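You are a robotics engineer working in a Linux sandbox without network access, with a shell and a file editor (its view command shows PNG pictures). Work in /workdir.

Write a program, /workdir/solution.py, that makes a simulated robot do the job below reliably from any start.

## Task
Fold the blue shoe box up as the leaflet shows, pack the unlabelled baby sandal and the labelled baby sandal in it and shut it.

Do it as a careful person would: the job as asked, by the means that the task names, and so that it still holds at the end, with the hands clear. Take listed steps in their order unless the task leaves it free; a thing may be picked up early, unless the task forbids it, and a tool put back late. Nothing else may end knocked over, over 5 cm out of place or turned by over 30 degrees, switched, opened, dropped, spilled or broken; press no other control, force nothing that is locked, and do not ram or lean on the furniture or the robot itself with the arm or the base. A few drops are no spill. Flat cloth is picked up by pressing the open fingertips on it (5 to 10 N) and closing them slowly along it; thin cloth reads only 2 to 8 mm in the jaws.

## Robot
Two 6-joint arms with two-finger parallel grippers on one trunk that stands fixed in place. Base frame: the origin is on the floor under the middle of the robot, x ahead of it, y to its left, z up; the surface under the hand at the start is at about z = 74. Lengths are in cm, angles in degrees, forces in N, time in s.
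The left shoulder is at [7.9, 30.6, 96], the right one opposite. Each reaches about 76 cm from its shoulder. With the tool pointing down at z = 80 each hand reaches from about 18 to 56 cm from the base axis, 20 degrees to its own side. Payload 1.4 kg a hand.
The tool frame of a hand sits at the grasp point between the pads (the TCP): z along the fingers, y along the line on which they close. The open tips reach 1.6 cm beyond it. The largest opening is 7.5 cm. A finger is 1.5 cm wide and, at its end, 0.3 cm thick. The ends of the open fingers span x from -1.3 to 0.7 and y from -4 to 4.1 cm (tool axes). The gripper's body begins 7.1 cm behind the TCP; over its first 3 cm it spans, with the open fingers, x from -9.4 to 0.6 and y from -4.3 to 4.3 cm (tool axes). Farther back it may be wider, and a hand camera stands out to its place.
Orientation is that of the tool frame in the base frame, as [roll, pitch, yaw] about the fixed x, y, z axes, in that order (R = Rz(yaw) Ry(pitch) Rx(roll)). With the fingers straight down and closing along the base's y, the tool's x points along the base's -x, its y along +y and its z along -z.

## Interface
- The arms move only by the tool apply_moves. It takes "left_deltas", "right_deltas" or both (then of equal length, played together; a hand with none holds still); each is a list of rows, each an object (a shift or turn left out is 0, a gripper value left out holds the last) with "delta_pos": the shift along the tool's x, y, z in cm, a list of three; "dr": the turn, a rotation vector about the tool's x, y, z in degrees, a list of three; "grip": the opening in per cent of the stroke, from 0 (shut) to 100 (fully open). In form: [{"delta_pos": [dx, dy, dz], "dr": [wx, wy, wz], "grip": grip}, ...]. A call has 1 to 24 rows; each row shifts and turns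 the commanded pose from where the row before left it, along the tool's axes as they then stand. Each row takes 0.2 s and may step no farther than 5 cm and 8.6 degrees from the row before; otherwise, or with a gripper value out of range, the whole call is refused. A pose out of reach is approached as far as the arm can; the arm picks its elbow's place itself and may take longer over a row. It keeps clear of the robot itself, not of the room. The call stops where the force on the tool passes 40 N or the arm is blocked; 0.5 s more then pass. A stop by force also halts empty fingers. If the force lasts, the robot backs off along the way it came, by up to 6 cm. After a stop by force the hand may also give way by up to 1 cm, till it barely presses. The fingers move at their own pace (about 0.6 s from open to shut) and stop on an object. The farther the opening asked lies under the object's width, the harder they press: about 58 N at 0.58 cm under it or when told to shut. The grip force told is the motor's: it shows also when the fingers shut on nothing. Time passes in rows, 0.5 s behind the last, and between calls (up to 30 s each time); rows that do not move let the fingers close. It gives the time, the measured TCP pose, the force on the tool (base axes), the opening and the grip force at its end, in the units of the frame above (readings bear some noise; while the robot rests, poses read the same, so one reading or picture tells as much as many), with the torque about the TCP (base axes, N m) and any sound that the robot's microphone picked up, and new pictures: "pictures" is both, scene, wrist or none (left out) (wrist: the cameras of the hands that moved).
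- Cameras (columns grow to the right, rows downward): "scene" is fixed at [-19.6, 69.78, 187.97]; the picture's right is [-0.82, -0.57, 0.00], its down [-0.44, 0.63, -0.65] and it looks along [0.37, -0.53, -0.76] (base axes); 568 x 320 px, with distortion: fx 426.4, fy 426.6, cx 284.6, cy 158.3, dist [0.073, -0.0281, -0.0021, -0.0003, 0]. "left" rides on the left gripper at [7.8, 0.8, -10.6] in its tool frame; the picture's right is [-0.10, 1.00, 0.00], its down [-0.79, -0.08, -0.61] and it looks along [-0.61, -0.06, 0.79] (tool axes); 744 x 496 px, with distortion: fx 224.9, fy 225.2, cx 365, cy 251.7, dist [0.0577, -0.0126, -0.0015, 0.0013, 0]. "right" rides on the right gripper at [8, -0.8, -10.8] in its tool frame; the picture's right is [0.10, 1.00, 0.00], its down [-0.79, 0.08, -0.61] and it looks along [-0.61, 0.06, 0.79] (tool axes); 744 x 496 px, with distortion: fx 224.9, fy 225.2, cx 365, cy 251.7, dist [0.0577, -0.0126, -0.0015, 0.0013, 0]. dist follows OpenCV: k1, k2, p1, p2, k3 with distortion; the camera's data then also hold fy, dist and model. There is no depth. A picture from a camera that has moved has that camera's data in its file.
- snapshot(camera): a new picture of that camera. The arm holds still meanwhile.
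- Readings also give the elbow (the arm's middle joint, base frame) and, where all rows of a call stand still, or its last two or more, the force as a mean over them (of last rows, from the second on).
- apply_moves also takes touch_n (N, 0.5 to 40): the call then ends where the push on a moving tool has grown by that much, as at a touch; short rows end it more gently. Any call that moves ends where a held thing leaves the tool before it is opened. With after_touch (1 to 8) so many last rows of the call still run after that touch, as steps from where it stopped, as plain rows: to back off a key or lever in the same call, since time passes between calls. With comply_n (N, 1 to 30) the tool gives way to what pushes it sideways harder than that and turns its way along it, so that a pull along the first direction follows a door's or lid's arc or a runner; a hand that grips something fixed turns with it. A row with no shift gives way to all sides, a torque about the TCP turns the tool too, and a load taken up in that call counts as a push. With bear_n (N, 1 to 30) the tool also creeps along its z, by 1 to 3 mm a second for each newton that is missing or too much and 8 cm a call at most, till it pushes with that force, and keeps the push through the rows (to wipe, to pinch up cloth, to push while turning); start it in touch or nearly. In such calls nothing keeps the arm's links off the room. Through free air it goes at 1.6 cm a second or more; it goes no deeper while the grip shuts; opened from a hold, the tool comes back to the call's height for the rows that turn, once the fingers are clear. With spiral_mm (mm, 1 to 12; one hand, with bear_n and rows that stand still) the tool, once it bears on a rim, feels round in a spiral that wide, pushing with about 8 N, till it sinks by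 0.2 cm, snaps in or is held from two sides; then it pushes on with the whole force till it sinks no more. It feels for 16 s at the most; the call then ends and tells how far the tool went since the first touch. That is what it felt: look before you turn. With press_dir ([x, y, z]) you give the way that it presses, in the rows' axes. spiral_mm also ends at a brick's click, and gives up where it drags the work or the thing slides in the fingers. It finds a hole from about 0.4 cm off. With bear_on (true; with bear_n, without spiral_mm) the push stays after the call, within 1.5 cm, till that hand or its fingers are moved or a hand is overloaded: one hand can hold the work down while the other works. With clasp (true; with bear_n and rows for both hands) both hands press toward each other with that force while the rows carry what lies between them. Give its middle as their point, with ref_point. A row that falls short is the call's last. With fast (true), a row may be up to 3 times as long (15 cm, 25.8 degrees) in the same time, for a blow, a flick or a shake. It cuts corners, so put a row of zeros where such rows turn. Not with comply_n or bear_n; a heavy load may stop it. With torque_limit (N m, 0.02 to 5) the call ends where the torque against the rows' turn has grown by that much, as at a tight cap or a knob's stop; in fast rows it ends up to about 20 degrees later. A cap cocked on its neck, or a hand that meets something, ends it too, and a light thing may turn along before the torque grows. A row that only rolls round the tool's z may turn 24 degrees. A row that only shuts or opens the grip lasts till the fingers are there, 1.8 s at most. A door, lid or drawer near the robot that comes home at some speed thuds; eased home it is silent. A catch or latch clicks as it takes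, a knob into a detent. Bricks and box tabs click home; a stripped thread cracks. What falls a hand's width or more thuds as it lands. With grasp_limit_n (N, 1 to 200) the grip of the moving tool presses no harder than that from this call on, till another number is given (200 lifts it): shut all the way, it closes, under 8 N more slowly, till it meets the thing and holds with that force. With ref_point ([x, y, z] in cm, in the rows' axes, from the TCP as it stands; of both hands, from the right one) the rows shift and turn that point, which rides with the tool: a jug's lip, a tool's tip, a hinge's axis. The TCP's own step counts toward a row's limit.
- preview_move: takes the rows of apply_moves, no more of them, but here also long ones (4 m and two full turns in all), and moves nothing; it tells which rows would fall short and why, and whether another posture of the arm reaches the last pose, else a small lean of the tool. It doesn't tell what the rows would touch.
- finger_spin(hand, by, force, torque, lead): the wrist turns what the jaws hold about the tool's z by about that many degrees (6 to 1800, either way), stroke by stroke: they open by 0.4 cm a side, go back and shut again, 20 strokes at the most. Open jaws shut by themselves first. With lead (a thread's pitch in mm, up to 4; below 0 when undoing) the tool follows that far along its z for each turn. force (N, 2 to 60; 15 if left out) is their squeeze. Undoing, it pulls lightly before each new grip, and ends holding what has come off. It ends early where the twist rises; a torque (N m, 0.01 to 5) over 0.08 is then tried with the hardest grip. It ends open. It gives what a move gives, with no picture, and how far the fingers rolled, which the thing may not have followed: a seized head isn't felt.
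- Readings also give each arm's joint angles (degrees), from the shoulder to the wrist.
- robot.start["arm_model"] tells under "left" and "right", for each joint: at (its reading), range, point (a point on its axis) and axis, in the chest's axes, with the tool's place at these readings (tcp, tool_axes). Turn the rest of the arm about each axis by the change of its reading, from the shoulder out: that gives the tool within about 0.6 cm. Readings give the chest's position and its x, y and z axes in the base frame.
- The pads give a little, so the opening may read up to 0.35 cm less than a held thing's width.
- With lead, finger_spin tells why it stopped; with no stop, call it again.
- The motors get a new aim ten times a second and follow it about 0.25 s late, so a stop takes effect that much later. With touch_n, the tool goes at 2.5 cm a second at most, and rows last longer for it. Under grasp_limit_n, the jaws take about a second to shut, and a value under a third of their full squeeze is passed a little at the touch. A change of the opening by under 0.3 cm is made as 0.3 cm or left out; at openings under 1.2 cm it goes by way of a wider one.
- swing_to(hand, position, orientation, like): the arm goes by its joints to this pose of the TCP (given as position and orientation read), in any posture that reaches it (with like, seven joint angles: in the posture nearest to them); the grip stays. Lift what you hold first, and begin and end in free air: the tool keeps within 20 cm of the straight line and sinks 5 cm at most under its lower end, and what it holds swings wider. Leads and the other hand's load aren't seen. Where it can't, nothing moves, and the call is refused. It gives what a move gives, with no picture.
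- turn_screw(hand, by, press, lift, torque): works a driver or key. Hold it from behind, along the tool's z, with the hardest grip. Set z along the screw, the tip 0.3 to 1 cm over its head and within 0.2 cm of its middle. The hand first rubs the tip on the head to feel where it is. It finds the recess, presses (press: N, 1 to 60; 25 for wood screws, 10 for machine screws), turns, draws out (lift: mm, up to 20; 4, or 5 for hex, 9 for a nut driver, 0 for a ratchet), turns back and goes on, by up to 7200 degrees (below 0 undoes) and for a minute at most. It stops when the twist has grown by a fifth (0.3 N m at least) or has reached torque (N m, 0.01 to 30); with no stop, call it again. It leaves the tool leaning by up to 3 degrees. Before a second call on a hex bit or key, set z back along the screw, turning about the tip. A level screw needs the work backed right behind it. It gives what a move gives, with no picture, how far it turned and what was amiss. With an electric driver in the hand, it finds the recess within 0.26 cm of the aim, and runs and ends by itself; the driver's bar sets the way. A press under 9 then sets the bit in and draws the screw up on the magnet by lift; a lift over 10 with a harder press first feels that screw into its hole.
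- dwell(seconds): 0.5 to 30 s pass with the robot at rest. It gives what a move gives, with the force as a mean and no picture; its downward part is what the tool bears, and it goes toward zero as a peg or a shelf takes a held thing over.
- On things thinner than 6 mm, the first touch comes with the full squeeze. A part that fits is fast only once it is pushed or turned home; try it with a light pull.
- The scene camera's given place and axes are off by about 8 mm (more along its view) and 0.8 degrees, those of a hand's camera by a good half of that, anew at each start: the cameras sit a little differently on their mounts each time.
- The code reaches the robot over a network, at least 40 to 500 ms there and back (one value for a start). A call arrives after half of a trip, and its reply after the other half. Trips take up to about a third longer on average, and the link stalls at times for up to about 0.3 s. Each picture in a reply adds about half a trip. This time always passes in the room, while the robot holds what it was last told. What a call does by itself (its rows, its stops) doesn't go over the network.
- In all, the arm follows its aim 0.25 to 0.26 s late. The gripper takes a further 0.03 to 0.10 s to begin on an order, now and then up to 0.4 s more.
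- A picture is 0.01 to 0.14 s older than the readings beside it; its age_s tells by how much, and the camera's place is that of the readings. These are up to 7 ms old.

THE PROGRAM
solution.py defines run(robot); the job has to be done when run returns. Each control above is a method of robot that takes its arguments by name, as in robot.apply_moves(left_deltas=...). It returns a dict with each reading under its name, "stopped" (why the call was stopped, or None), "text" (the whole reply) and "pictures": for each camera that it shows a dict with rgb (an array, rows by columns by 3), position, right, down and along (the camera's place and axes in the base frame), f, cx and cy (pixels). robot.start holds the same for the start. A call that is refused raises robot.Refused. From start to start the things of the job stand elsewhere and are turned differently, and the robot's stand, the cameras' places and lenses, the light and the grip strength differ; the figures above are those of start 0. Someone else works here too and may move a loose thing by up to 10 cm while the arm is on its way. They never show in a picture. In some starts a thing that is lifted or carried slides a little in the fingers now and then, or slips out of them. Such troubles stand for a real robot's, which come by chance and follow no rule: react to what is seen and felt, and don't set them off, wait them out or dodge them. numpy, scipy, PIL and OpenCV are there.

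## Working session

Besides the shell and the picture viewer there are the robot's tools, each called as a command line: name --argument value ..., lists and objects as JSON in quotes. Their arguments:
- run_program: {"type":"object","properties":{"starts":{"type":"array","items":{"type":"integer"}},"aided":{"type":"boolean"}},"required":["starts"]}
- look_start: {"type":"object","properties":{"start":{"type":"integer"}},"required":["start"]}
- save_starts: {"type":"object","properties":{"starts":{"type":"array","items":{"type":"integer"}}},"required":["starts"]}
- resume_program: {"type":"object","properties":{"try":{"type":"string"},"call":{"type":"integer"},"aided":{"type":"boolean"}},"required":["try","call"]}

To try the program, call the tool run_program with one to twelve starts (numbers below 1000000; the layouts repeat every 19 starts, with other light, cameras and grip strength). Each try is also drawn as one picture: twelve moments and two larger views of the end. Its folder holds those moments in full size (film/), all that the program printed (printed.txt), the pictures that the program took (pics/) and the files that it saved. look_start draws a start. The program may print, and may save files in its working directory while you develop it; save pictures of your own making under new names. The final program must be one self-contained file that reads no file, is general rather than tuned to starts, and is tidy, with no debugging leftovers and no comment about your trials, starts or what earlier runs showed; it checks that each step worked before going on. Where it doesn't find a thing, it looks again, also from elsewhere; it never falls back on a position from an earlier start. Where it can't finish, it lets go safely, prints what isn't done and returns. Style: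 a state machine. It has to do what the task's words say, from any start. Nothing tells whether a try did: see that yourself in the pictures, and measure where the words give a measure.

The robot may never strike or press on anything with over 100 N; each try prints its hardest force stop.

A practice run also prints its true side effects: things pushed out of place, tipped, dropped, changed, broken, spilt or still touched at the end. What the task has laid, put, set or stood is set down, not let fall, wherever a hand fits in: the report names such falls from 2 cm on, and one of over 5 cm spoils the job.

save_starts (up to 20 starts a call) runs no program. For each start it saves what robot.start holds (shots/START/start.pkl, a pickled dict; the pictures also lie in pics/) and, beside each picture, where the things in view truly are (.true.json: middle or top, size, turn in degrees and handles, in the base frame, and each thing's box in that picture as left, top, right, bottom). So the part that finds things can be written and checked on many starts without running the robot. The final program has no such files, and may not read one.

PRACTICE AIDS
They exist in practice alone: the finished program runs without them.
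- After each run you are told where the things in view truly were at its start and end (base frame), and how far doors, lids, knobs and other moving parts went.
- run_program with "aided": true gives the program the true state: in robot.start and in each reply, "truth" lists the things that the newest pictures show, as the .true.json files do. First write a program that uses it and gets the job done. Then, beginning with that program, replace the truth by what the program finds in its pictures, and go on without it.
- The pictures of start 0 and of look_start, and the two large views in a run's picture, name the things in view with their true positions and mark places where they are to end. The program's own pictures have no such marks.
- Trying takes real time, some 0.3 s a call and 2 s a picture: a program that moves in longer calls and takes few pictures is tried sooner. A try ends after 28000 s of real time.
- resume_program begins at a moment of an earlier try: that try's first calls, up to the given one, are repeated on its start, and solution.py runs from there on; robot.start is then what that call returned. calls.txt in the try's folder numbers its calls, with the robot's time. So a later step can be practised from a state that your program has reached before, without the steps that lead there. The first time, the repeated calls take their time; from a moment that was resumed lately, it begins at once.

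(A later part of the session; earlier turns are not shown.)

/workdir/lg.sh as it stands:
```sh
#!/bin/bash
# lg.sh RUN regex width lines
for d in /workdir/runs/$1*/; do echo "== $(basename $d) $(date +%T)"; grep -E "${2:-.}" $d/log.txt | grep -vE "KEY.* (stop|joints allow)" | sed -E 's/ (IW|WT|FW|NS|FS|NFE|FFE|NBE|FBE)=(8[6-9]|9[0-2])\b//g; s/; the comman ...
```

```bash
cd /workdir && ./lg.sh 094 "TROUBLE|   at|END|HALT|EXC|BAD|thud|regrip|offset|contents|STOP.*force" 200 30; grep -n "CHECKPOINT pack" -A45 runs/094_start2/log.txt | cut -c1-220 | head -90
```

```text
== 094_start0 15:18:32
## offset -0.2 fill 0.27 69.3 l (36.7 30.2 2.0) lag (-0.1 0.0 -0.3) w 7.5 (31.4 -10.7 16.0 0.0) U(35.3 29.6 2.6 -40.0 0.0) L(31.6 -47.9 2.6 -8.0 0.0)
## offset 0.0 fill 0.20 105.7 r (31.6 -48.4 1.9) lag (0.0 0.0 -0.2) w 7.5 (31.4 -10.7 16.0 0.0) U(37.3 33.8 2.6 3.0 0.0) L(31.6 -47.9 2.6 -8.0 0.0)
## contents [] 917.3 r (39.2 -8.8 15.0) lag (-0.1 -0.2 0) w 7.5 (39.1 -8.7 -29.0 0.0) U(37.3 33.8 2.6 3.0 0.0) L(39.9 -50.9 2.6 1.0 0.0)
## offset -0.2 fill 0.25 932.7 l (38.0 34.0 2.1) lag (-0.1 0.1 -0.4) w 7.46 (39.1 -8.7 -29.0 0.0) U(37.3 33.8 2.6 3.0 0.0) L(39.9 -50.9 2.6 1.0 0.0)
## offset -0.3 fill 0.29 946.7 l (41.7 -6.6 11.0) lag (-0.2 0.4 -0.5) w 4.49 (39.1 -8.7 -29.0 0.0) U(41.4 -6.3 11.5 -25.0 10.0) L(39.9 -50.9 2.6 1.0 0.0)
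## contents [('(0.1 5.0 0.0)', 188, 89)] 962.3 r (39.9 -8.8 15.0) lag (0 -0.4 -0.1) w 7.5 (39.1 -8.7 -29.0 0.0) U(41.4 -5.4 2.9 -25.0 0.0) L(39.9 -50.9 2.6 1.0 0.0)
## offset 0.1 fill 0.20 977.3 r (40.1 -51.3 2.0) lag (-0.2 -0.1 -0.3) w 7.5 (39.1 -8.7 -29.0 0.0) U(41.4 -5.4 2.9 -25.0 0.0) L(39.9 -50.9 2.6 1.0 0.0)
## offset 0.1 fill 0.26 987.2 r (38.1 -12.2 10.4) lag (0.0 -0.1 0.1) w 4.44 (39.1 -8.7 -29.0 0.0) U(41.4 -5.4 2.9 -25.0 0.0) L(37.6 -11.5 11.3 -28.0 0.0)
## contents [('(0.7 0.6 0.0)', 78, 208)] 1000.7 r (39.2 -9.1 15.1) lag (0.0 -0.1 -0.1) w 7.5 (39.0 -8.8 -29.0 0.0) U(41.5 -5.0 2.9 -24.0 0.0) L(37.1 -11.5 2.9 -28.0 0.0)
END 1054.6 419 calls 0 troubles FL=87 FWi=88 L=93 BW=89 NW=88
== 094_start18 15:18:32
## offset 0.1 fill 0.17 68.2 r (42.5 -39.5 2.8) lag (-0.1 0.2 -0.9) w 7.5 (54.3 -14.0 24.0 0.0) U(50.0 33.0 2.6 -32.0 0.0) L(42.4 -40.3 2.8 10.0 6.0)
## TROUBLE NEAR_SIDE: the near side lies flat again 409.9 (41.4 -12.7 4.0 0.0) NS=11 FBE=-12 FFE=-12
   at require:27 < fold_side:1762 < near_side:1771 < work:1949
## contents [] 969.1 r (39.1 -9.0 15.2) lag (-0.1 0.0 -0.1) w 7.5 (39.6 -9.4 -30.0 0.0) U(50.0 33.0 2.6 -32.0 0.0) L(39.9 -52.1 2.6 0.0 0.0)
## offset -0.1 fill 0.18 982.6 l (49.8 33.6 2.4) lag (0 -0.1 -0.4) w 7.46 (39.6 -9.4 -30.0 0.0) U(50.0 33.0 2.6 -32.0 0.0) L(39.9 -52.1 2.6 0.0 0.0)
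## offset -0.2 fill 0.16 995.0 l (41.4 -5.8 10.8) lag (0.0 0 -0.2) w 4.35 (39.6 -9.4 -30.0 0.0) U(41.4 -6.3 10.9 -31.0 9.0) L(39.9 -52.1 2.6 0.0 0.0)
## contents [('(-0.3 5.1 0.0)', 171, 92)] 1009.4 r (39.7 -8.9 15.2) lag (-0.1 -0.1 -0.1) w 7.5 (39.9 -9.2 -29.0 0.0) U(42.1 -5.6 2.9 -31.0 0.0) L(39.9 -52.1 2.6 0.0 0.0)
## offset 0.2 fill 0.16 1023.1 r (40.0 -51.6 2.2) lag (-0.3 0 -0.3) w 7.5 (39.9 -9.2 -29.0 0.0) U(42.1 -5.6 2.9 -31.0 0.0) L(39.9 -52.1 2.6 0.0 0.0)
## offset 0.0 fill 0.18 1031.2 r (38.4 -12.3 10.6) lag (-0.2 0.0 0.1) w 4.4 (39.9 -9.2 -29.0 0.0) U(42.1 -5.6 2.9 -31.0 0.0) L(38.6 -12.4 11.2 -28.0 3.0)
## contents [('(1.6 0.5 0.0)', 84, 196)] 1044.7 r (39.7 -9.1 15.1) lag (-0.1 -0.1 0) w 7.5 (39.9 -9.3 -29.0 0.0) U(42.1 -5.6 2.9 -31.0 0.0) L(38.4 -12.3 2.9 -29.0 0.0)
END 1096.2 448 calls 1 troubles FL=88 L=92 FWi=88 NW=88 BW=88
== 094_start2 15:18:32
## offset -0.4 fill 0.24 61.9 r (56.4 -26.9 2.2) lag (0 0.1 -0.3) w 7.5 (51.6 4.5 18.0 0.0) U(55.6 -26.7 2.6 20.0 0.0) L(35.8 53.9 2.6 -59.0 0.0)
look 11 r 111.0 31/145 e1.6 BAD  | dA  (44.6 -9.5 13.0 0.0)
## contents [] 798.6 r (39.1 -9.1 15.1) lag (-0.1 0.0 -0.1) w 7.5 (38.4 -9.2 -31.0 0.0) U(62.3 -34.2 2.6 -3.0 0.0) L(35.8 53.9 2.6 -59.0 0.0)
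## offset -0.5 fill 0.24 810.3 r (62.9 -34.1 2.0) lag (0.2 0.1 -0.2) w 7.5 (38.4 -9.2 -31.0 0.0) U(62.3 -34.2 2.6 -3.0 0.0) L(35.8 53.9 2.6 -59.0 0.0)
look 53 r 818.3 61/278 e0.3 BAD  | dA FWi=4 NBE=5 BW=7 (35.7 -6.6 -29.0 0.0)
## TROUBLE PACK: the box is not where it was 818.3 (35.7 -6.6 -29.0 0.0) FL=67 NW=87 FWi=86 BW=29
   at require:27 < look:1032 < stow:1672 < pack:1896 < work:1949
## contents [] 849.5 r (36.7 -6.7 14.9) lag (0 -0.1 0.1) w 7.48 (35.7 -6.6 -29.0 0.0) U(62.2 -34.2 2.6 -3.0 0.0) L(35.8 53.9 2.6 -59.0 0.0)
## offset -0.6 fill 0.23 861.0 r (62.8 -34.1 2.2) lag (0.2 0.1 -0.4) w 7.48 (35.7 -6.6 -29.0 0.0) U(62.2 -34.2 2.6 -3.0 0.0) L(35.8 53.9 2.6 -59.0 0.0)
look 60 r 869.2 75/199 e0.7 BAD  | dA FWi=4 NBE=5 (33.2 -3.6 -29.0 0.0)
## TROUBLE PACK: the box is not where it was 869.2 (33.2 -3.6 -29.0 0.0) FL=66 NW=86 FWi=86 BW=28
   at require:27 < look:1032 < stow:1672 < pack:1896 < work:1949
## contents [] 901.1 r (34.4 -3.9 15.0) lag (0 0 0) w 7.48 (33.2 -3.6 -29.0 0.0) U(62.3 -34.2 2.6 -2.0 0.0) L(35.8 53.9 2.6 -59.0 0.0)
## contents [] 916.3 r (39.2 -9.0 15.1) lag (-0.1 -0.1 -0.1) w 7.5 (37.8 -8.8 -30.0 0.0) U(62.3 -34.2 2.6 -2.0 0.0) L(35.8 53.9 2.6 -59.0 0.0)
## offset -7.2 fill 0.00 927.8 r (62.9 -34.2 2.1) lag (0.2 0.3 -0.3) w 7.5 (37.8 -8.8 -30.0 0.0) U(62.1 -26.0 2.6 1.0 0.0) L(35.8 53.9 2.6 -59.0 0.0)
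## TROUBLE PACK: no sandal lies well between the jaws 927.8 (37.8 -8.8 -30.0 0.0) FL=66 NW=86 FWi=86 IW=93 BW=28
   at require:27 < offset_in_jaws:1565 < lift:1586 < stow:1666 < pack:1896
## contents [] 950.3 r (38.6 -9.0 14.9) lag (0.1 0.1 0.0) w 7.5 (37.8 -8.8 -30.0 0.0) U(62.1 -26.0 2.6 1.0 0.0) L(35.8 53.9 2.6 -59.0 0.0)
## offset -0.5 fill 0.23 962.1 r (62.7 -26.0 2.1) lag (0.2 0.1 -0.3) w 7.5 (37.8 -8.8 -30.0 0.0) U(62.1 -26.0 2.6 1.0 0.0) L(35.8 53.9 2.6 -59.0 0.0)
look 75 r 970.0 73/117 e0.7 BAD  | dA FWi=4 NBE=5 (34.9 -6.4 -32.0 0.0)
## TROUBLE PACK: the box is not where it was 970.0 (34.9 -6.4 -32.0 0.0) FL=66 NW=86 FWi=86 IW=93 BW=28
   at require:27 < look:1032 < stow:1672 < pack:1896 < work:1949
## contents [] 1003.7 r (36.0 -6.7 15.0) lag (0.1 -0.1 0.0) w 7.5 (34.9 -6.4 -32.0 0.0) U(62.2 -26.1 2.6 0.0 0.0) L(35.8 53.9 2.6 -59.0 0.0)
## contents [] 1018.7 r (39.2 -9.1 15.1) lag (-0.2 0 -0.1) w 7.5 (37.8 -8.9 -30.0 0.0) U(62.2 -26.1 2.6 0.0 0.0) L(35.8 53.9 2.6 -59.0 0.0)
## offset -0.5 fill 0.25 1030.5 r (62.8 -26.0 2.1) lag (0.2 0.1 -0.3) w 7.5 (37.8 -8.9 -30.0 0.0) U(62.2 -26.1 2.6 0.0 0.0) L(35.8 53.9 2.6 -59.0 0.0)
look 84 r 1038.7 56/283 e0.8 BAD  | dA L=-4 FWi=4 IW=-4 WT=5 NBE=6 BW=-5 (33.9 -5.9 -30.0 0.0)
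## TROUBLE PACK: the box is not where it was 1038.7 (33.9 -5.9 -30.0 0.0) FL=66 NW=86 L=-2 FWi=86 IW=94 WT=85 BW=28
   at require:27 < look:1032 < stow:1672 < pack:1896 < work:1949
## contents [] 1070.5 r (35.1 -6.3 15.2) lag (0 -0.1 -0.2) w 7.48 (33.9 -5.9 -30.0 0.0) U(62.2 -26.2 2.6 0.0 0.0) L(35.8 53.9 2.6 -59.0 0.0)
## contents [] 1085.7 r (39.0 -9.0 15.0) lag (0.0 0.0 0) w 7.5 (37.7 -8.6 -30.0 0.0) U(62.2 -26.2 2.6 0.0 0.0) L(35.8 53.9 2.6 -59.0 0.0)
== 094_start6 15:18:32
## offset 0.3 fill 0.22 66.4 l (48.1 34.0 2.3) lag (-0.1 -0.2 -0.4) w 7.49 (38.1 -13.6 -28.0 0.0) U(48.8 32.5 2.6 49.0 0.0) L(43.8 -46.7 2.6 -27.0 0.0)
## offset 3.2 fill 0.29 100.8 r (45.1 -46.0 2.3) lag (0.0 -0.1 -0.4) w 7.49 (38.1 -13.6 -28.0 0.0) U(38.9 32.8 2.6 -2.0 0.0) L(35.5 -43.6 2.6 -26.0 0.0)
## TROUBLE LAY_OUT: the jaws missed a sandal 107.8 (38.1 -13.6 -28.0 0.0) 
   at require:27 < lift:1595 < lay_aside:1644 < lay_out:1717 < work:1949
## offset 0.1 fill 0.23 146.3 r (36.9 -43.2 2.1) lag (-0.1 -0.1 -0.2) w 7.45 (38.1 -13.6 -28.0 0.0) U(38.9 32.8 2.6 -2.0 0.0) L(35.5 -43.6 2.6 -26.0 0.0)
## contents [] 920.6 r (39.2 -9.1 15.3) lag (-0.2 0 -0.1) w 7.49 (39.1 -9.8 -32.0 0.0) U(38.9 32.8 2.6 -2.0 0.0) L(38.7 -52.2 2.6 -2.0 0.0)
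## offset -0.2 fill 0.29 936.3 l (37.8 33.9 2.2) lag (0.0 0 -0.2) w 7.45 (39.1 -9.8 -32.0 0.0) U(38.9 32.8 2.6 -2.0 0.0) L(38.7 -52.2 2.6 -2.0 0.0)
## offset -0.1 fill 0.19 951.0 l (41.4 -5.9 10.9) lag (0 0.1 -0.2) w 4.45 (39.1 -9.8 -32.0 0.0) U(40.9 -6.9 11.2 -32.0 9.0) L(38.7 -52.2 2.6 -2.0 0.0)
## contents [('(-0.4 5.0 0.0)', 173, 90)] 966.5 r (39.7 -8.8 15.4) lag (-0.1 -0.2 -0.2) w 7.49 (39.1 -9.7 -31.0 0.0) U(41.5 -6.2 2.9 -31.0 0.0) L(38.7 -52.2 2.6 -2.0 0.0)
## offset 0.1 fill 0.20 981.8 r (40.1 -51.5 2.4) lag (-0.1 -0.1 -0.4) w 7.49 (39.1 -9.7 -31.0 0.0) U(41.5 -6.2 2.9 -31.0 0.0) L(38.7 -52.2 2.6 -2.0 0.0)
## offset 0.0 fill 0.24 991.2 r (38.3 -12.6 10.7) lag (-0.2 0.1 0) w 4.45 (39.1 -9.7 -31.0 0.0) U(41.5 -6.2 2.9 -31.0 0.0) L(37.9 -12.9 11.4 -30.0 1.0)
## contents [('(-0.6 -2.4 0.0)', 178, 196)] 1005.1 r (39.1 -9.2 15.3) lag (0.1 -0.1 -0.1) w 7.49 (38.9 -10.1 -31.0 0.0) U(41.3 -6.5 2.9 -31.0 0.0) L(37.1 -12.8 2.9 -30.0 0.0)
END 1060.6 425 calls 1 troubles NW=88 FL=88 L=92 BW=88 FWi=88
121:CHECKPOINT pack15 794.9 
122-look 48 r 798.6 248/4 e0.7   | dA FWi=4 NBE=5 box (39.5 -9.7 -30.1) err (1.1 -0.5 0.9)
123-## contents [] 798.6 r (39.1 -9.1 15.1) lag (-0.1 0.0 -0.1) w 7.5 (38.4 -9.2 -31.0 0.0) U(62.3 -34.2 2.6 -3.0 0.0) L(35.8 53.9 2.6 -59.0 0.0)
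124-## sandal [ 63.1 -34.1  74. ] 181 a88 807.0 r (62.9 -34.1 12.5) lag (0.2 -0.0 -0.0) w 7.5 (38.4 -9.2 -31.0 0.0) U(62.3 -34.2 2.6 -3.0 0.0) L(35.8 53.9 2.6 -59.0 0.0)
125-## around 810.3 r (62.9 -34.1 2.0) lag (0.2 0.1 -0.2) w 7.5 (38.4 -9.2 -31.0 0.0) U(62.3 -34.2 2.6 -3.0 0.0) L(35.8 53.9 2.6 -59.0 0.0)
126-## offset -0.5 fill 0.24 810.3 r (62.9 -34.1 2.0) lag (0.2 0.1 -0.2) w 7.5 (38.4 -9.2 -31.0 0.0) U(62.3 -34.2 2.6 -3.0 0.0) L(35.8 53.9 2.6 -59.0 0.0)
127-## lifted 814.9 r (62.7 -34.0 9.6) lag (0.4 0.1 0.9) w 4.52 (38.4 -9.2 -31.0 0.0) U(61.8 -34.3 10.4 -3.0 1.0) L(35.8 53.9 2.6 -59.0 0.0)
128-look 53 r 818.3 61/278 e0.3 BAD  | dA FWi=4 NBE=5 BW=7 (35.7 -6.6 -29.0 0.0)
129-## TROUBLE PACK: the box is not where it was 818.3 (35.7 -6.6 -29.0 0.0) FL=67 NW=87 NFE=90 FWi=86 IW=92 WT=87 NBE=88 BW=29 FBE=89 NS=89 FW=90 FS=89 FFE=90
130-   at require:27 < look:1032 < stow:1672 < pack:1896 < work:1949
131-## down 824.8 r (63.0 -34.0 1.8) lag (-0.6 -0.3 -1.1) w 4.48 (35.7 -6.6 -29.0 0.0) U(62.2 -34.2 2.7 -3.0 0.0) L(35.8 53.9 2.6 -59.0 0.0)
132:CHECKPOINT pack16 836.4 lost
133-look 54 r 839.2 352/12 e1.0  | dA NW=4 WT=5 NS=5 box (36.7 -6.8 -28.4) err (1.0 -0.2 0.6)
134-look 55 r 849.5 231/5 e0.8   | dA FWi=4 NBE=5 box (36.7 -7.0 -28.2) err (1.0 -0.4 0.8)
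135-## contents [] 849.5 r (36.7 -6.7 14.9) lag (-0.0 -0.1 0.1) w 7.48 (35.7 -6.6 -29.0 0.0) U(62.2 -34.2 2.6 -3.0 0.0) L(35.8 53.9 2.6 -59.0 0.0)
136-## sandal [ 63.  -34.1  74. ] 183 a88 858.0 r (62.8 -34.2 12.8) lag (0.1 0.1 -0.3) w 7.48 (35.7 -6.6 -29.0 0.0) U(62.2 -34.2 2.6 -3.0 0.0) L(35.8 53.9 2.6 -59.0 0.0)
137-## around 861.0 r (62.8 -34.1 2.2) lag (0.2 0.1 -0.4) w 7.48 (35.7 -6.6 -29.0 0.0) U(62.2 -34.2 2.6 -3.0 0.0) L(35.8 53.9 2.6 -59.0 0.0)
138-## offset -0.6 fill 0.23 861.0 r (62.8 -34.1 2.2) lag (0.2 0.1 -0.4) w 7.48 (35.7 -6.6 -29.0 0.0) U(62.2 -34.2 2.6 -3.0 0.0) L(35.8 53.9 2.6 -59.0 0.0)
139-## lifted 865.6 r (62.8 -34.0 9.7) lag (0.2 -0.0 0.8) w 4.48 (35.7 -6.6 -29.0 0.0) U(62.1 -34.2 10.4 -2.0 3.0) L(35.8 53.9 2.6 -59.0 0.0)
140-look 60 r 869.2 75/199 e0.7 BAD  | dA FWi=4 NBE=5 (33.2 -3.6 -29.0 0.0)
141-## TROUBLE PACK: the box is not where it was 869.2 (33.2 -3.6 -29.0 0.0) FL=66 NW=86 NFE=90 FWi=86 IW=92 WT=87 NBE=87 BW=28 FBE=89 NS=89 FW=90 FS=89 FFE=90
142-   at require:27 < look:1032 < stow:1672 < pack:1896 < work:1949
143-## down 875.7 r (63.1 -34.0 2.0) lag (-0.7 -0.4 -1.2) w 4.48 (33.2 -3.6 -29.0 0.0) U(62.4 -34.2 2.6 -2.0 0.0) L(35.8 53.9 2.6 -59.0 0.0)
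144:CHECKPOINT pack17 887.7 lost
145-look 61 r 890.5 277/16 e0.9  | dA L=5 WT=5 BW=-6 box (34.3 -3.9 -28.7) err (1.1 -0.3 0.3)
146-look 62 r 901.1 229/6 e0.8   | dA L=5 FWi=4 NBE=5 BW=-6 box (34.3 -4.1 -28.7) err (1.1 -0.5 0.3)
147-## contents [] 901.1 r (34.4 -3.9 15.0) lag (-0.0 -0.0 -0.0) w 7.48 (33.2 -3.6 -29.0 0.0) U(62.3 -34.2 2.6 -2.0 0.0) L(35.8 53.9 2.6 -59.0 0.0)
148-look 63 r 904.7 346/30 e0.7   | dA FWi=4 NBE=5 box (34.0 -3.7 -28.9) err (0.8 -0.1 0.1)
149-## turned 910.0 r (-0.2 -8.7 3.5) lag (0.2 -0.8 -1.3) w 0.72 (37.7 -8.7 -30.0 0.0) FL=66 NW=86 NFE=90 FWi=86 IW=93 WT=88 NBE=87 BW=28 FBE=89 NS=89 FW=90 FS=89 FFE=90
150-look 64 r 916.3 224/5 e0.8   | dA FWi=4 NBE=5 box (38.7 -9.2 -29.6) err (0.9 -0.4 0.4)
151-## contents [] 916.3 r (39.2 -9.0 15.1) lag (-0.1 -0.1 -0.1) w 7.5 (37.8 -8.8 -30.0 0.0) U(62.3 -34.2 2.6 -2.0 0.0) L(35.8 53.9 2.6 -59.0 0.0)
152-## sandal [ 63.2 -34.1  74. ] 183 a87 924.5 r (63.0 -34.3 12.8) lag (0.0 0.1 -0.3) w 7.5 (37.8 -8.8 -30.0 0.0) U(62.3 -34.2 2.6 -2.0 0.0) L(35.8 53.9 2.6 -59.0 0.0)
153-## around 927.8 r (62.9 -34.2 2.1) lag (0.2 0.3 -0.3) w 7.5 (37.8 -8.8 -30.0 0.0) U(62.1 -26.0 2.6 1.0 0.0) L(35.8 53.9 2.6 -59.0 0.0)
154-## offset -7.2 fill 0.00 927.8 r (62.9 -34.2 2.1) lag (0.2 0.3 -0.3) w 7.5 (37.8 -8.8 -30.0 0.0) U(62.1 -26.0 2.6 1.0 0.0) L(35.8 53.9 2.6 -59.0 0.0)
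155-## TROUBLE PACK: no sandal lies well between the jaws 927.8 (37.8 -8.8 -30.0 0.0) FL=66 NW=86 NFE=90 FWi=86 IW=93 WT=86 NBE=87 BW=28 FBE=89 NS=89 FW=90 FS=89 FFE=90
156-   at require:27 < offset_in_jaws:1565 < lift:1586 < stow:1666 < pack:1896
157:CHECKPOINT pack18 937.1 lost
158-look 69 r 939.8 366/29 e0.6  | dA FL=6 L=5 WT=6 BW=-8 FS=4 box (38.7 -9.0 -29.7) err (0.9 -0.2 0.3)
159-look 70 r 950.3 244/5 e0.7   | dA L=5 FWi=4 NBE=5 BW=-8 box (38.9 -9.3 -29.7) err (1.1 -0.5 0.3)
160-## contents [] 950.3 r (38.6 -9.0 14.9) lag (0.1 0.1 0.0) w 7.5 (37.8 -8.8 -30.0 0.0) U(62.1 -26.0 2.6 1.0 0.0) L(35.8 53.9 2.6 -59.0 0.0)
161-## sandal [ 62.9 -26.   74. ] 185 a88 959.1 r (62.8 -26.1 12.8) lag (0.1 0.0 -0.3) w 7.5 (37.8 -8.8 -30.0 0.0) U(62.1 -26.0 2.6 1.0 0.0) L(35.8 53.9 2.6 -59.0 0.0)
162-## around 962.1 r (62.7 -26.0 2.1) lag (0.2 0.1 -0.3) w 7.5 (37.8 -8.8 -30.0 0.0) U(62.1 -26.0 2.6 1.0 0.0) L(35.8 53.9 2.6 -59.0 0.0)
163-## offset -0.5 fill 0.23 962.1 r (62.7 -26.0 2.1) lag (0.2 0.1 -0.3) w 7.5 (37.8 -8.8 -30.0 0.0) U(62.1 -26.0 2.6 1.0 0.0) L(35.8 53.9 2.6 -59.0 0.0)
164-## lifted 967.0 r (62.8 -26.1 9.8) lag (0.1 0.1 0.7) w 4.5 (37.8 -8.8 -30.0 0.0) U(62.0 -26.2 10.4 0.0 3.0) L(35.8 53.9 2.6 -59.0 0.0)
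165-look 75 r 970.0 73/117 e0.7 BAD  | dA FWi=4 NBE=5 (34.9 -6.4 -32.0 0.0)
166-## TROUBLE PACK: the box is not where it was 970.0 (34.9 -6.4 -32.0 0.0) FL=66 NW=86 NFE=90 FWi=86 IW=93 WT=86 NBE=87 BW=28 FBE=89 NS=89 FW=90 FS=89 FFE=90
167-   at require:27 < look:1032 < stow:1672 < pack:1896 < work:1949
168-## down 976.6 r (63.0 -25.9 2.0) lag (-0.6 -0.5 -1.2) w 4.5 (34.9 -6.4 -32.0 0.0) U(62.2 -26.1 2.6 0.0 0.0) L(35.8 53.9 2.6 -59.0 0.0)
169:CHECKPOINT pack19 988.5 lost
170-look 76 r 991.3 295/15 e0.8  | dA L=5 WT=6 BW=-6 box (36.0 -6.9 -31.4) err (1.1 -0.5 0.6)
171-look 77 r 1003.7 233/5 e0.8   | dA L=5 FWi=4 NBE=5 BW=-6 box (36.0 -6.9 -31.2) err (1.1 -0.5 0.8)
172-## contents [] 1003.7 r (36.0 -6.7 15.0) lag (0.1 -0.1 0.0) w 7.5 (34.9 -6.4 -32.0 0.0) U(62.2 -26.1 2.6 0.0 0.0) L(35.8 53.9 2.6 -59.0 0.0)
173-look 78 r 1007.3 366/21 e0.7   | dA FWi=4 NBE=5 box (35.9 -6.5 -31.6) err (1.0 -0.1 0.4)
174-## turned 1012.6 r (-0.1 -8.9 3.6) lag (0.1 -0.7 -1.4) w 0.72 (37.7 -8.9 -30.0 0.0) FL=66 NW=86 L=-2 NFE=90 FWi=86 IW=94 WT=87 NBE=87 BW=28 FBE=88 NS=89 FW=90 FS=89 FFE=90
175-look 79 r 1018.7 223/5 e0.8   | dA FWi=4 WT=5 NBE=6 box (38.7 -9.4 -29.5) err (0.9 -0.5 0.5)
176-## contents [] 1018.7 r (39.2 -9.1 15.1) lag (-0.2 -0.0 -0.1) w 7.5 (37.8 -8.9 -30.0 0.0) U(62.2 -26.1 2.6 0.0 0.0) L(35.8 53.9 2.6 -59.0 0.0)
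177-## sandal [ 63.1 -26.   74. ] 185 a88 1027.2 r (62.8 -26.0 12.8) lag (0.2 -0.1 -0.3) w 7.5 (37.8 -8.9 -30.0 0.0) U(62.2 -26.1 2.6 0.0 0.0) L(35.8 53.9 2.6 -59.0 0.0)
178-## around 1030.5 r (62.8 -26.0 2.1) lag (0.2 0.1 -0.3) w 7.5 (37.8 -8.9 -30.0 0.0) U(62.2 -26.1 2.6 0.0 0.0) L(35.8 53.9 2.6 -59.0 0.0)
179-## offset -0.5 fill 0.25 1030.5 r (62.8 -26.0 2.1) lag (0.2 0.1 -0.3) w 7.5 (37.8 -8.9 -30.0 0.0) U(62.2 -26.1 2.6 0.0 0.0) L(35.8 53.9 2.6 -59.0 0.0)
180-## lifted 1035.7 r (63.0 -26.0 10.1) lag (0.1 -0.0 0.3) w 4.48 (37.8 -8.9 -30.0 0.0) U(62.2 -26.3 10.7 0.0 1.0) L(35.8 53.9 2.6 -59.0 0.0)
181-look 84 r 1038.7 56/283 e0.8 BAD  | dA L=-4 FWi=4 IW=-4 WT=5 NBE=6 BW=-5 (33.9 -5.9 -30.0 0.0)
182-## TROUBLE PACK: the box is not where it was 1038.7 (33.9 -5.9 -30.0 0.0) FL=66 NW=86 L=-2 NFE=90 FWi=86 IW=94 WT=85 NBE=87 BW=28 FBE=88 NS=89 FW=90 FS=89 FFE=90
183-   at require:27 < look:1032 < stow:1672 < pack:1896 < work:1949
184-## down 1044.9 r (63.0 -26.0 2.0) lag (-0.6 -0.4 -1.2) w 4.48 (33.9 -5.9 -30.0 0.0) U(62.2 -26.2 2.6 0.0 0.0) L(35.8 53.9 2.6 -59.0 0.0)
185:CHECKPOINT pack20 1056.6 lost
186-look 85 r 1059.3 274/10 e0.8  | dA L=6 WT=7 BW=-8 box (35.1 -6.4 -29.5) err (1.2 -0.5 0.5)
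187-look 86 r 1070.5 233/6 e0.7   | dA L=6 FWi=4 IW=-4 WT=5 NBE=6 BW=-8 box (35.0 -6.5 -29.5) err (1.1 -0.6 0.5)
188-## contents [] 1070.5 r (35.1 -6.3 15.2) lag (-0.0 -0.1 -0.2) w 7.48 (33.9 -5.9 -30.0 0.0) U(62.2 -26.2 2.6 0.0 0.0) L(35.8 53.9 2.6 -59.0 0.0)
189-look 87 r 1074.1 344/25 e0.7   | dA L=4 FWi=4 IW=-4 WT=5 NBE=6 box (34.8 -5.9 -29.6) err (0.9 -0.0 0.4)
190-## turned 1079.6 r (-0.3 -8.7 3.5) lag (0.3 -0.9 -1.4) w 0.72 (37.7 -8.6 -30.0 0.0) FL=66 NW=86 L=-2 NFE=90 FWi=86 IW=95 WT=86 NBE=87 BW=28 FBE=88 NS=89 FW=90 FS=89 FFE=90
191-look 88 r 1085.7 231/9 e0.8   | dA L=-5 FWi=4 IW=-5 WT=6 NBE=6 box (38.4 -8.8 -29.2) err (0.7 -0.2 0.8)
192-## contents [] 1085.7 r (39.0 -9.0 15.0) lag (0.0 0.0 -0.0) w 7.5 (37.7 -8.6 -30.0 0.0) U(62.2 -26.2 2.6 0.0 0.0) L(35.8 53.9 2.6 -59.0 0.0)
193-## sandal [ 63.1 -26.5  74. ] 180 a87 1094.4 r (62.9 -26.5 12.8) lag (0.1 0.1 -0.3) w 7.5 (37.7 -8.6 -30.0 0.0) U(62.2 -26.2 2.6 0.0 0.0) L(35.8 53.9 2.6 -59.0 0.0)
194-## around 1097.7 r (63.1 -26.4 2.0) lag (0.1 -0.0 -0.3) w 7.5 (37.7 -8.6 -30.0 0.0) U(62.2 -26.2 2.6 0.0 0.0) L(35.8 53.9 2.6 -59.0 0.0)
195-## offset -0.4 fill 0.24 1097.7 r (63.1 -26.4 2.0) lag (0.1 -0.0 -0.3) w 7.5 (37.7 -8.6 -30.0 0.0) U(62.2 -26.2 2.6 0.0 0.0) L(35.8 53.9 2.6 -59.0 0.0)
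196-## lifted 1102.4 r (62.8 -26.4 9.5) lag (0.3 0.1 1.0) w 4.42 (37.7 -8.6 -30.0 0.0) U(61.9 -26.6 10.2 0.0 1.0) L(35.8 53.9 2.6 -59.0 0.0)
197-look 93 r 1105.6 57/231 e0.5 BAD  | dA L=-6 FWi=4 IW=-5 WT=6 NBE=6 BW=-4 (34.2 -5.9 -28.0 0.0)
198-## TROUBLE PACK: the box is not where it was 1105.6 (34.2 -5.9 -28.0 0.0) FL=66 NW=86 L=-2 NFE=90 FWi=86 IW=95 WT=84 NBE=87 BW=28 FBE=88 NS=89 FW=90 FS=89 FFE=90
199-   at require:27 < look:1032 < stow:1672 < pack:1896 < work:1949
200-HALT 1105.6 FL=66 NW=86 L=-2 NFE=90 FWi=86 IW=95 WT=84 NBE=87 BW=28 FBE=88 NS=89 FW=90 FS=89 FFE=90
```

View /workdir/runs/094_start2/film.png

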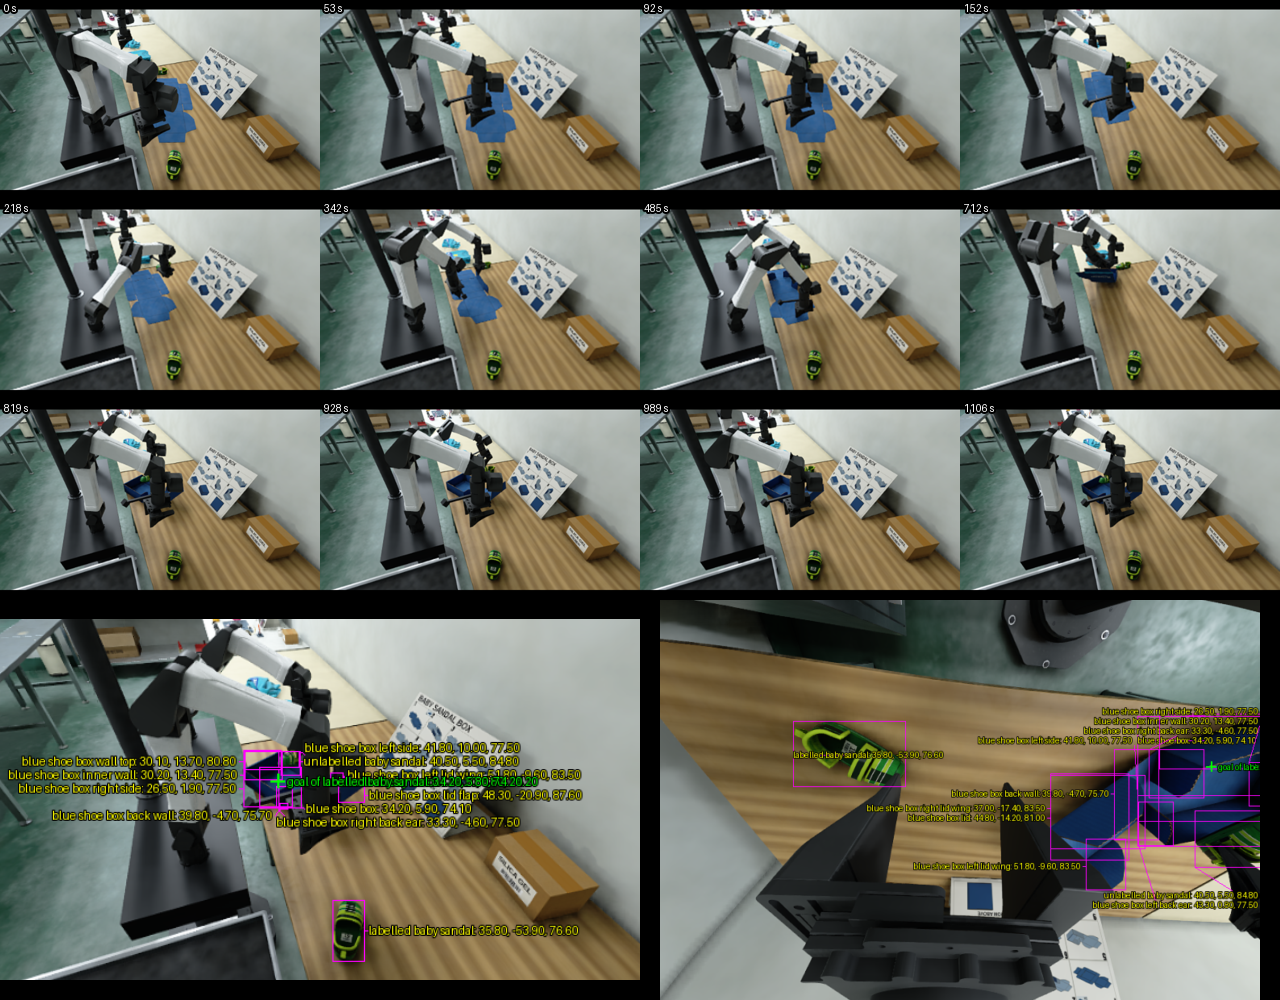

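```bash
cd /workdir && cat s/a_math.py s/b_arms.py
```

```text
"""Folds the blue shoe box up, packs the two baby sandals in it and shuts it.

Lengths are in cm, angles in degrees, forces in N. The box frame lies in the middle of
the base, with y toward the lid and x toward the side that is farther from the robot.
"""
from collections import Counter
from contextlib import suppress
from enum import Enum
from typing import NamedTuple

import cv2
import numpy as np
from scipy.optimize import least_squares
from scipy.spatial.transform import Rotation


class Trouble(Exception):
    """A step did not work."""


class Stopped(Trouble):
    """A move ended early, as where the force on the tool grew too large."""


def require(condition, complaint):
    if not condition:
        raise Trouble(complaint)


# ---------------------------------------------------------------- vectors and turns

def vec(*parts):
    return np.array(parts, float)


def unit(v):
    return np.asarray(v, float) / np.linalg.norm(v)


def cos_sin(angle):
    return np.cos(np.radians(angle)), np.sin(np.radians(angle))


def rot_x(angle):
    c, s = cos_sin(angle)
    return np.array([[1, 0, 0], [0, c, -s], [0, s, c]])


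def rot_y(angle):
    c, s = cos_sin(angle)
    return np.array([[c, 0, s], [0, 1, 0], [-s, 0, c]])


def rot_z(angle):
    c, s = cos_sin(angle)
    return np.array([[c, -s, 0], [s, c, 0], [0, 0, 1]])


def from_rotvec(turn):
    return cv2.Rodrigues(np.radians(turn))[0]


def to_rotvec(R):
    return np.degrees(Rotation.from_matrix(R).as_rotvec())


def bearing(v):
    return np.degrees(np.arctan2(v[1], v[0]))


def wrap(angle, period=360):
    return (angle + period / 2) % period - period / 2


def sweep(first, last, step):
    """Evenly spaced values from first to last, at most one step apart."""
    return np.linspace(first, last, int(abs(last - first) / step) + 2)


UP = vec(0, 0, 1)
DOWN = np.diag([-1.0, 1.0, -1.0])


def facing(heading, tilt=0, lean=0):
    """Tool pointing down with its body toward the heading and its camera opposite.

    A tilt takes the fingertips toward the heading, a lean to the left of it.
    """
    return rot_z(heading) @ rot_y(-tilt) @ rot_x(lean) @ DOWN


# ---------------------------------------------------------------- arm kinematics

SIDE = {'left': 1, 'right': -1}
OTHER = {'left': 'right', 'right': 'left'}
UPPER_ARM, FOREARM, WRIST_LINK = 26.4, vec(24.5, 0, 6), 7.4
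FOREARM_RISE = np.degrees(np.arctan2(FOREARM[2], FOREARM[0]))
WRIST_TO_TCP = vec(4.4, 0, 16.63)
JOINT_MIN = vec(-144, -84, FOREARM_RISE + 12, -84.5, -84.5, -117)
JOINT_MAX = vec(144, 114, 172, 84.5, 84.5, 117)
JOINT_STIFFNESS = vec(80, 80, 80, 10, 10, 10)  # N m per radian
TIP, HEEL, PALM = vec(0, 0, 1.6), vec(-0.7, 0, 1.6), vec(-9.4, 0, -7.1)  # in tool axes


def shoulder(hand):
    return vec(6, 30 * SIDE[hand], 96)


def forward(hand, q):
    """TCP position and tool axes at the joint angles q."""
    R = rot_z(q[0])
    p = shoulder(hand) + 2 * R[:, 0]
    R = R @ rot_y(q[1])
    p = p + UPPER_ARM * R[:, 2]
    R = R @ rot_y(q[2] - 90)
    p = p + R @ FOREARM
    R = R @ rot_y(q[3] - 90)
    p = p - WRIST_LINK * R[:, 2]
    R = R @ rot_x(q[4]) @ rot_z(q[5]) @ DOWN
    return p + R @ WRIST_TO_TCP, R


def inverse(hand, p, R):
    """Joint angles for a TCP pose; a pose out of reach gives a straight elbow."""
    wrist = p - R @ WRIST_TO_TCP - shoulder(hand)
    swing = bearing(wrist)
    M = rot_z(-swing) @ R @ DOWN
    pitch = bearing((M[2, 2], M[0, 2]))
    c, s = cos_sin(pitch)
    out, up = np.hypot(*wrist[:2]) - 2 + WRIST_LINK * s, wrist[2] + WRIST_LINK * c
    fore = np.linalg.norm(FOREARM)
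    cosine = (out ** 2 + up ** 2 - UPPER_ARM ** 2 - fore ** 2) / (2 * UPPER_ARM * fore)
    bend = np.degrees(np.arccos(np.clip(cosine, -1, 1)))
    c, s = cos_sin(bend)
    lift = bearing((up, out)) - bearing((UPPER_ARM + fore * c, fore * s))
    elbow = bend + FOREARM_RISE
    return vec(swing, lift, elbow, pitch + 180 - lift - elbow,
               np.degrees(np.arcsin(np.clip(-M[1, 2], -1, 1))), bearing((M[1, 1], M[1, 0])))


def joint_margin(q):
    return min((q - JOINT_MIN).min(), (JOINT_MAX - q).min())


def joint_give(hand, q, point, force):
    """How far the soft joints yield when this tool point exerts the force."""
    def place(angles):
        p, R = forward(hand, angles)
        return (p + R @ point) / 100
    jacobian = np.array([place(q + 1e-3 * e) - place(q) for e in np.eye(6)]) / np.radians(1e-3)
    return np.degrees(jacobian @ force / JOINT_STIFFNESS)


def tilted(hand, p, R, most):
    """Tool axes at p that tilt the fingers farther and farther away from the shoulder."""
    axis = unit(np.cross(p - shoulder(hand), UP))
    return (from_rotvec(axis * tilt) @ R for tilt in range(0, most + 1, 2))


def within_reach(hand, p, R, margin=8):
    """The tool axes, tilted as far as the arm needs to get the fingertips to p."""
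    for axes in tilted(hand, p, R, 48):
        q = inverse(hand, p - axes @ TIP, axes)
        if q[2] > JOINT_MIN[2] + margin and q[3] < JOINT_MAX[3] - margin / 2:
            break
    return axes


def outward(hand, p):
    """The heading that needs no roll of the wrist at p."""
    return bearing(p - shoulder(hand))


# ---------------------------------------------------------------- moving the arms

FLIP = np.diag([1.0, -1.0, 1.0])


def read_pose(reply, hand):
    turn = Rotation.from_euler('xyz', reply[hand + '_orientation'], degrees=True)
    return vec(*reply[hand + '_position']), turn.as_matrix()


def euler(R):
    return Rotation.from_matrix(R).as_euler('xyz', degrees=True).tolist()


def blend(a, b, part):
    """The pose that lies this part of the way from a to b."""
    return a[0] + (b[0] - a[0]) * part, a[1] @ from_rotvec(to_rotvec(a[1].T @ b[1]) * part)


def rows_between(a, b, step=4.8, turn=8.4):
    return int(max(np.linalg.norm(b[0] - a[0]) / step,
                   np.linalg.norm(to_rotvec(a[1].T @ b[1])) / turn)) + 1


class Arms:
    """Moves the hands in true poses, which differ from the readings by joint offsets.

    With `mirrored` set, left and right change places in all that goes in or out.
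    """

    def __init__(self, robot):
        self.robot, self.mirrored, self.clicks = robot, False, 0
        self.offset = {hand: np.zeros(6) for hand in SIDE}
        self.adrift = set()  # after a stop, a hand's commanded pose is known only roughly
        self.take(robot.start)
        self.sent = dict(self.read)

    def mirror(self):
        self.mirrored = True
        self.take(self.reply)
        self.sent = {hand: self.reflect(self.sent[OTHER[hand]]) for hand in SIDE}

    def real(self, hand):
        return OTHER[hand] if self.mirrored else hand

    def reflect(self, pose):
        return (FLIP @ pose[0], FLIP @ pose[1] @ FLIP) if self.mirrored else pose

    def take(self, reply):
        self.reply = reply
        self.clicks += reply.get('heard', '').count('click')
        self.read = {h: self.reflect(read_pose(reply, self.real(h))) for h in SIDE}
        self.width = {h: reply[self.real(h) + '_width'] for h in SIDE}

    def joints(self, hand):
        return inverse(hand, *self.read[hand])

    def true_pose(self, hand, pose):
        return forward(hand, inverse(hand, *pose) + self.offset[hand])

    def at(self, hand, point=TIP):
        p, R = self.true_pose(hand, self.read[hand])
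        return p + R @ point

    def axes(self, hand):
        return self.true_pose(hand, self.read[hand])[1]

    def order(self, hand, point, p, R, force=None):
        """The pose to ask for so that the tool point rests at p and exerts the force.

        At the end of its reach the tool is rolled or tilted by a few degrees.
        """
        roll = inverse(hand, p - R @ point, R)[5] - self.offset[hand][5]
        R = R @ rot_z(np.sign(roll) * np.clip(abs(roll) + 3 - JOINT_MAX[5], 0, 14))
        for axes in tilted(hand, p, R, 14):
            q = inverse(hand, p - axes @ point, axes)
            if force is not None:
                q = q + joint_give(hand, q, point, force)
            if joint_margin(q - self.offset[hand]) >= 0.5:
                return forward(hand, q - self.offset[hand])
        raise Trouble('the %s hand cannot reach its goal' % self.real(hand))

    def swing(self, hand, p, R):
        pose = self.order(hand, TIP, p, R)
        p, R = self.reflect(pose)
        self.take(self.robot.swing_to(hand=self.real(hand), position=p.tolist(),
                                      orientation=euler(R)))
        self.sent[hand] = pose
        self.adrift.discard(hand)

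    def rows(self, chain, grip):
        """The rows that lead through a chain of poses; grip is an opening in cm."""
        chain = [self.reflect(pose) for pose in chain]
        jaws = {} if grip is None else {'grip': min(grip / 7.5, 1) * 100}
        return [{'delta_pos': (a[1].T @ (b[0] - a[0])).tolist(),
                 'dr': to_rotvec(a[1].T @ b[1]).tolist(), **jaws} for a, b in zip(chain, chain[1:])]

    def play(self, paths, grip=None, rest=0, **options):
        """Sends the hands through equally long lists of poses, and rests for some rows."""
        chains = {hand: [self.sent[hand]] for hand in paths}
        for goals in zip(*paths.values()):
            legs = {hand: (chains[hand][-1], goal) for hand, goal in zip(paths, goals)}
            count = max(rows_between(*leg) for leg in legs.values())
            for hand, leg in legs.items():
                chains[hand] += [blend(*leg, (i + 1) / count) for i in range(count)]
        for first in range(0, len(chains[hand]) + rest - 1, 24):
            parts = {hand: (chain + chain[-1:] * rest)[first:first + 25]
                     for hand, chain in chains.items()}
            rows = {self.real(hand) + '_deltas': self.rows(parts[hand], grip) for hand in paths}
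            self.take(self.robot.apply_moves(**rows, **options))
            self.sent.update({hand: part[-1] for hand, part in parts.items()})
            if self.reply['stopped']:
                self.recover(paths)
                first += np.argmin([np.linalg.norm(p - self.sent[hand][0]) for p, _ in parts[hand]])
                self.play({hand: chain[first:] or chain[-1:] for hand, chain in chains.items()},
                          grip, rest, **options)
                return
            if any('reach' in key for key in self.reply):
                self.sent.update({hand: self.read[hand] for hand in paths})
                raise Trouble('a move fell short')

    def recover(self, moved):
        """A stop relaxes both arms; the one that held still takes up its push again.

        Only a stop because something left the jaws is passed over: the steps check their grip.
        """
        why, before, self.sent = self.reply['stopped'], self.sent, dict(self.read)
        self.adrift = set(SIDE)
        for hand in set(SIDE) - set(moved):
            way_back = [blend(self.read[hand], before[hand], part) for part in (0.4, 0.7, 1)]
            self.play({hand: way_back})
        if 'held thing' not in why:
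            raise Stopped(why)

    def follow(self, hand, stops, point=TIP, **options):
        """Takes a tool point through stops of (place, axes) or (place, axes, force)."""
        self.play({hand: [self.order(hand, point, *stop) for stop in stops]}, **options)

    def settle(self, hand, p, R, point=TIP):
        """Makes up for what friction has left the hand short of p, along the table."""
        aim = p
        for _ in range(2):
            short = (p - self.at(hand, point)) * (1, 1, 0)
            if np.linalg.norm(short) > 0.4:
                aim = aim + short / max(np.linalg.norm(short) / 1.5, 1)
                self.follow(hand, [(aim, R)], point, rest=2)

    def line(self, hand, p, R, **options):
        """Goes straight to p, while the tool turns the way that the joints allow."""
        start, goal = self.sent[hand], self.order(hand, TIP, p, R)
        a, b = inverse(hand, *start), inverse(hand, *goal)
        count = max(rows_between(start, goal, 3, 7), int(abs(b - a)[5] / 7))
        self.play({hand: [(blend(start, goal, part)[0], forward(hand, a + (b - a) * part)[1])
                          for part in np.arange(1, count + 1) / count]}, **options)

    def travel(self, hand, p, R, point=TIP, height=0, **options):
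        """Goes to p by the joints, with the fingertips at least this high on the way."""
        start, goal = self.sent[hand], self.order(hand, point, p, R)
        marks = [inverse(hand, *start)]
        for pose in (start, goal):
            tip = pose[0] + pose[1] @ TIP
            if tip[2] < height:
                tip[2] = height
                lifted = within_reach(hand, tip, pose[1], margin=2)
                marks.append(inverse(hand, tip - lifted @ TIP, lifted))
        marks.append(inverse(hand, *goal))
        path = []
        for a, b in zip(marks, marks[1:]):
            count = max(rows_between(forward(hand, a), forward(hand, b), 4.3, 7.5),
                        int(abs(b - a).max() / 8) + 1)
            path += [forward(hand, a + (b - a) * (i + 1) / count) for i in range(count)]
        self.play({hand: path}, **options)

    def jaws(self, hand, opening, **options):
        self.play({hand: [self.sent[hand]]}, grip=opening, rest=2, **options)

    def wait(self, seconds):
        self.take(self.robot.dwell(seconds=seconds))

    def picture(self, name):
        """A new picture of a hand's camera or of the scene, with its camera."""
        real = self.real(name) if name in SIDE else name
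        shot = self.robot.snapshot(camera=real)['pictures'][real]
        return self.seen(shot)

    def seen(self, shot):
        camera = Camera.of(shot)
        if self.mirrored:
            return np.ascontiguousarray(shot['rgb'][:, ::-1]), camera.mirrored()
        return shot['rgb'], camera
```

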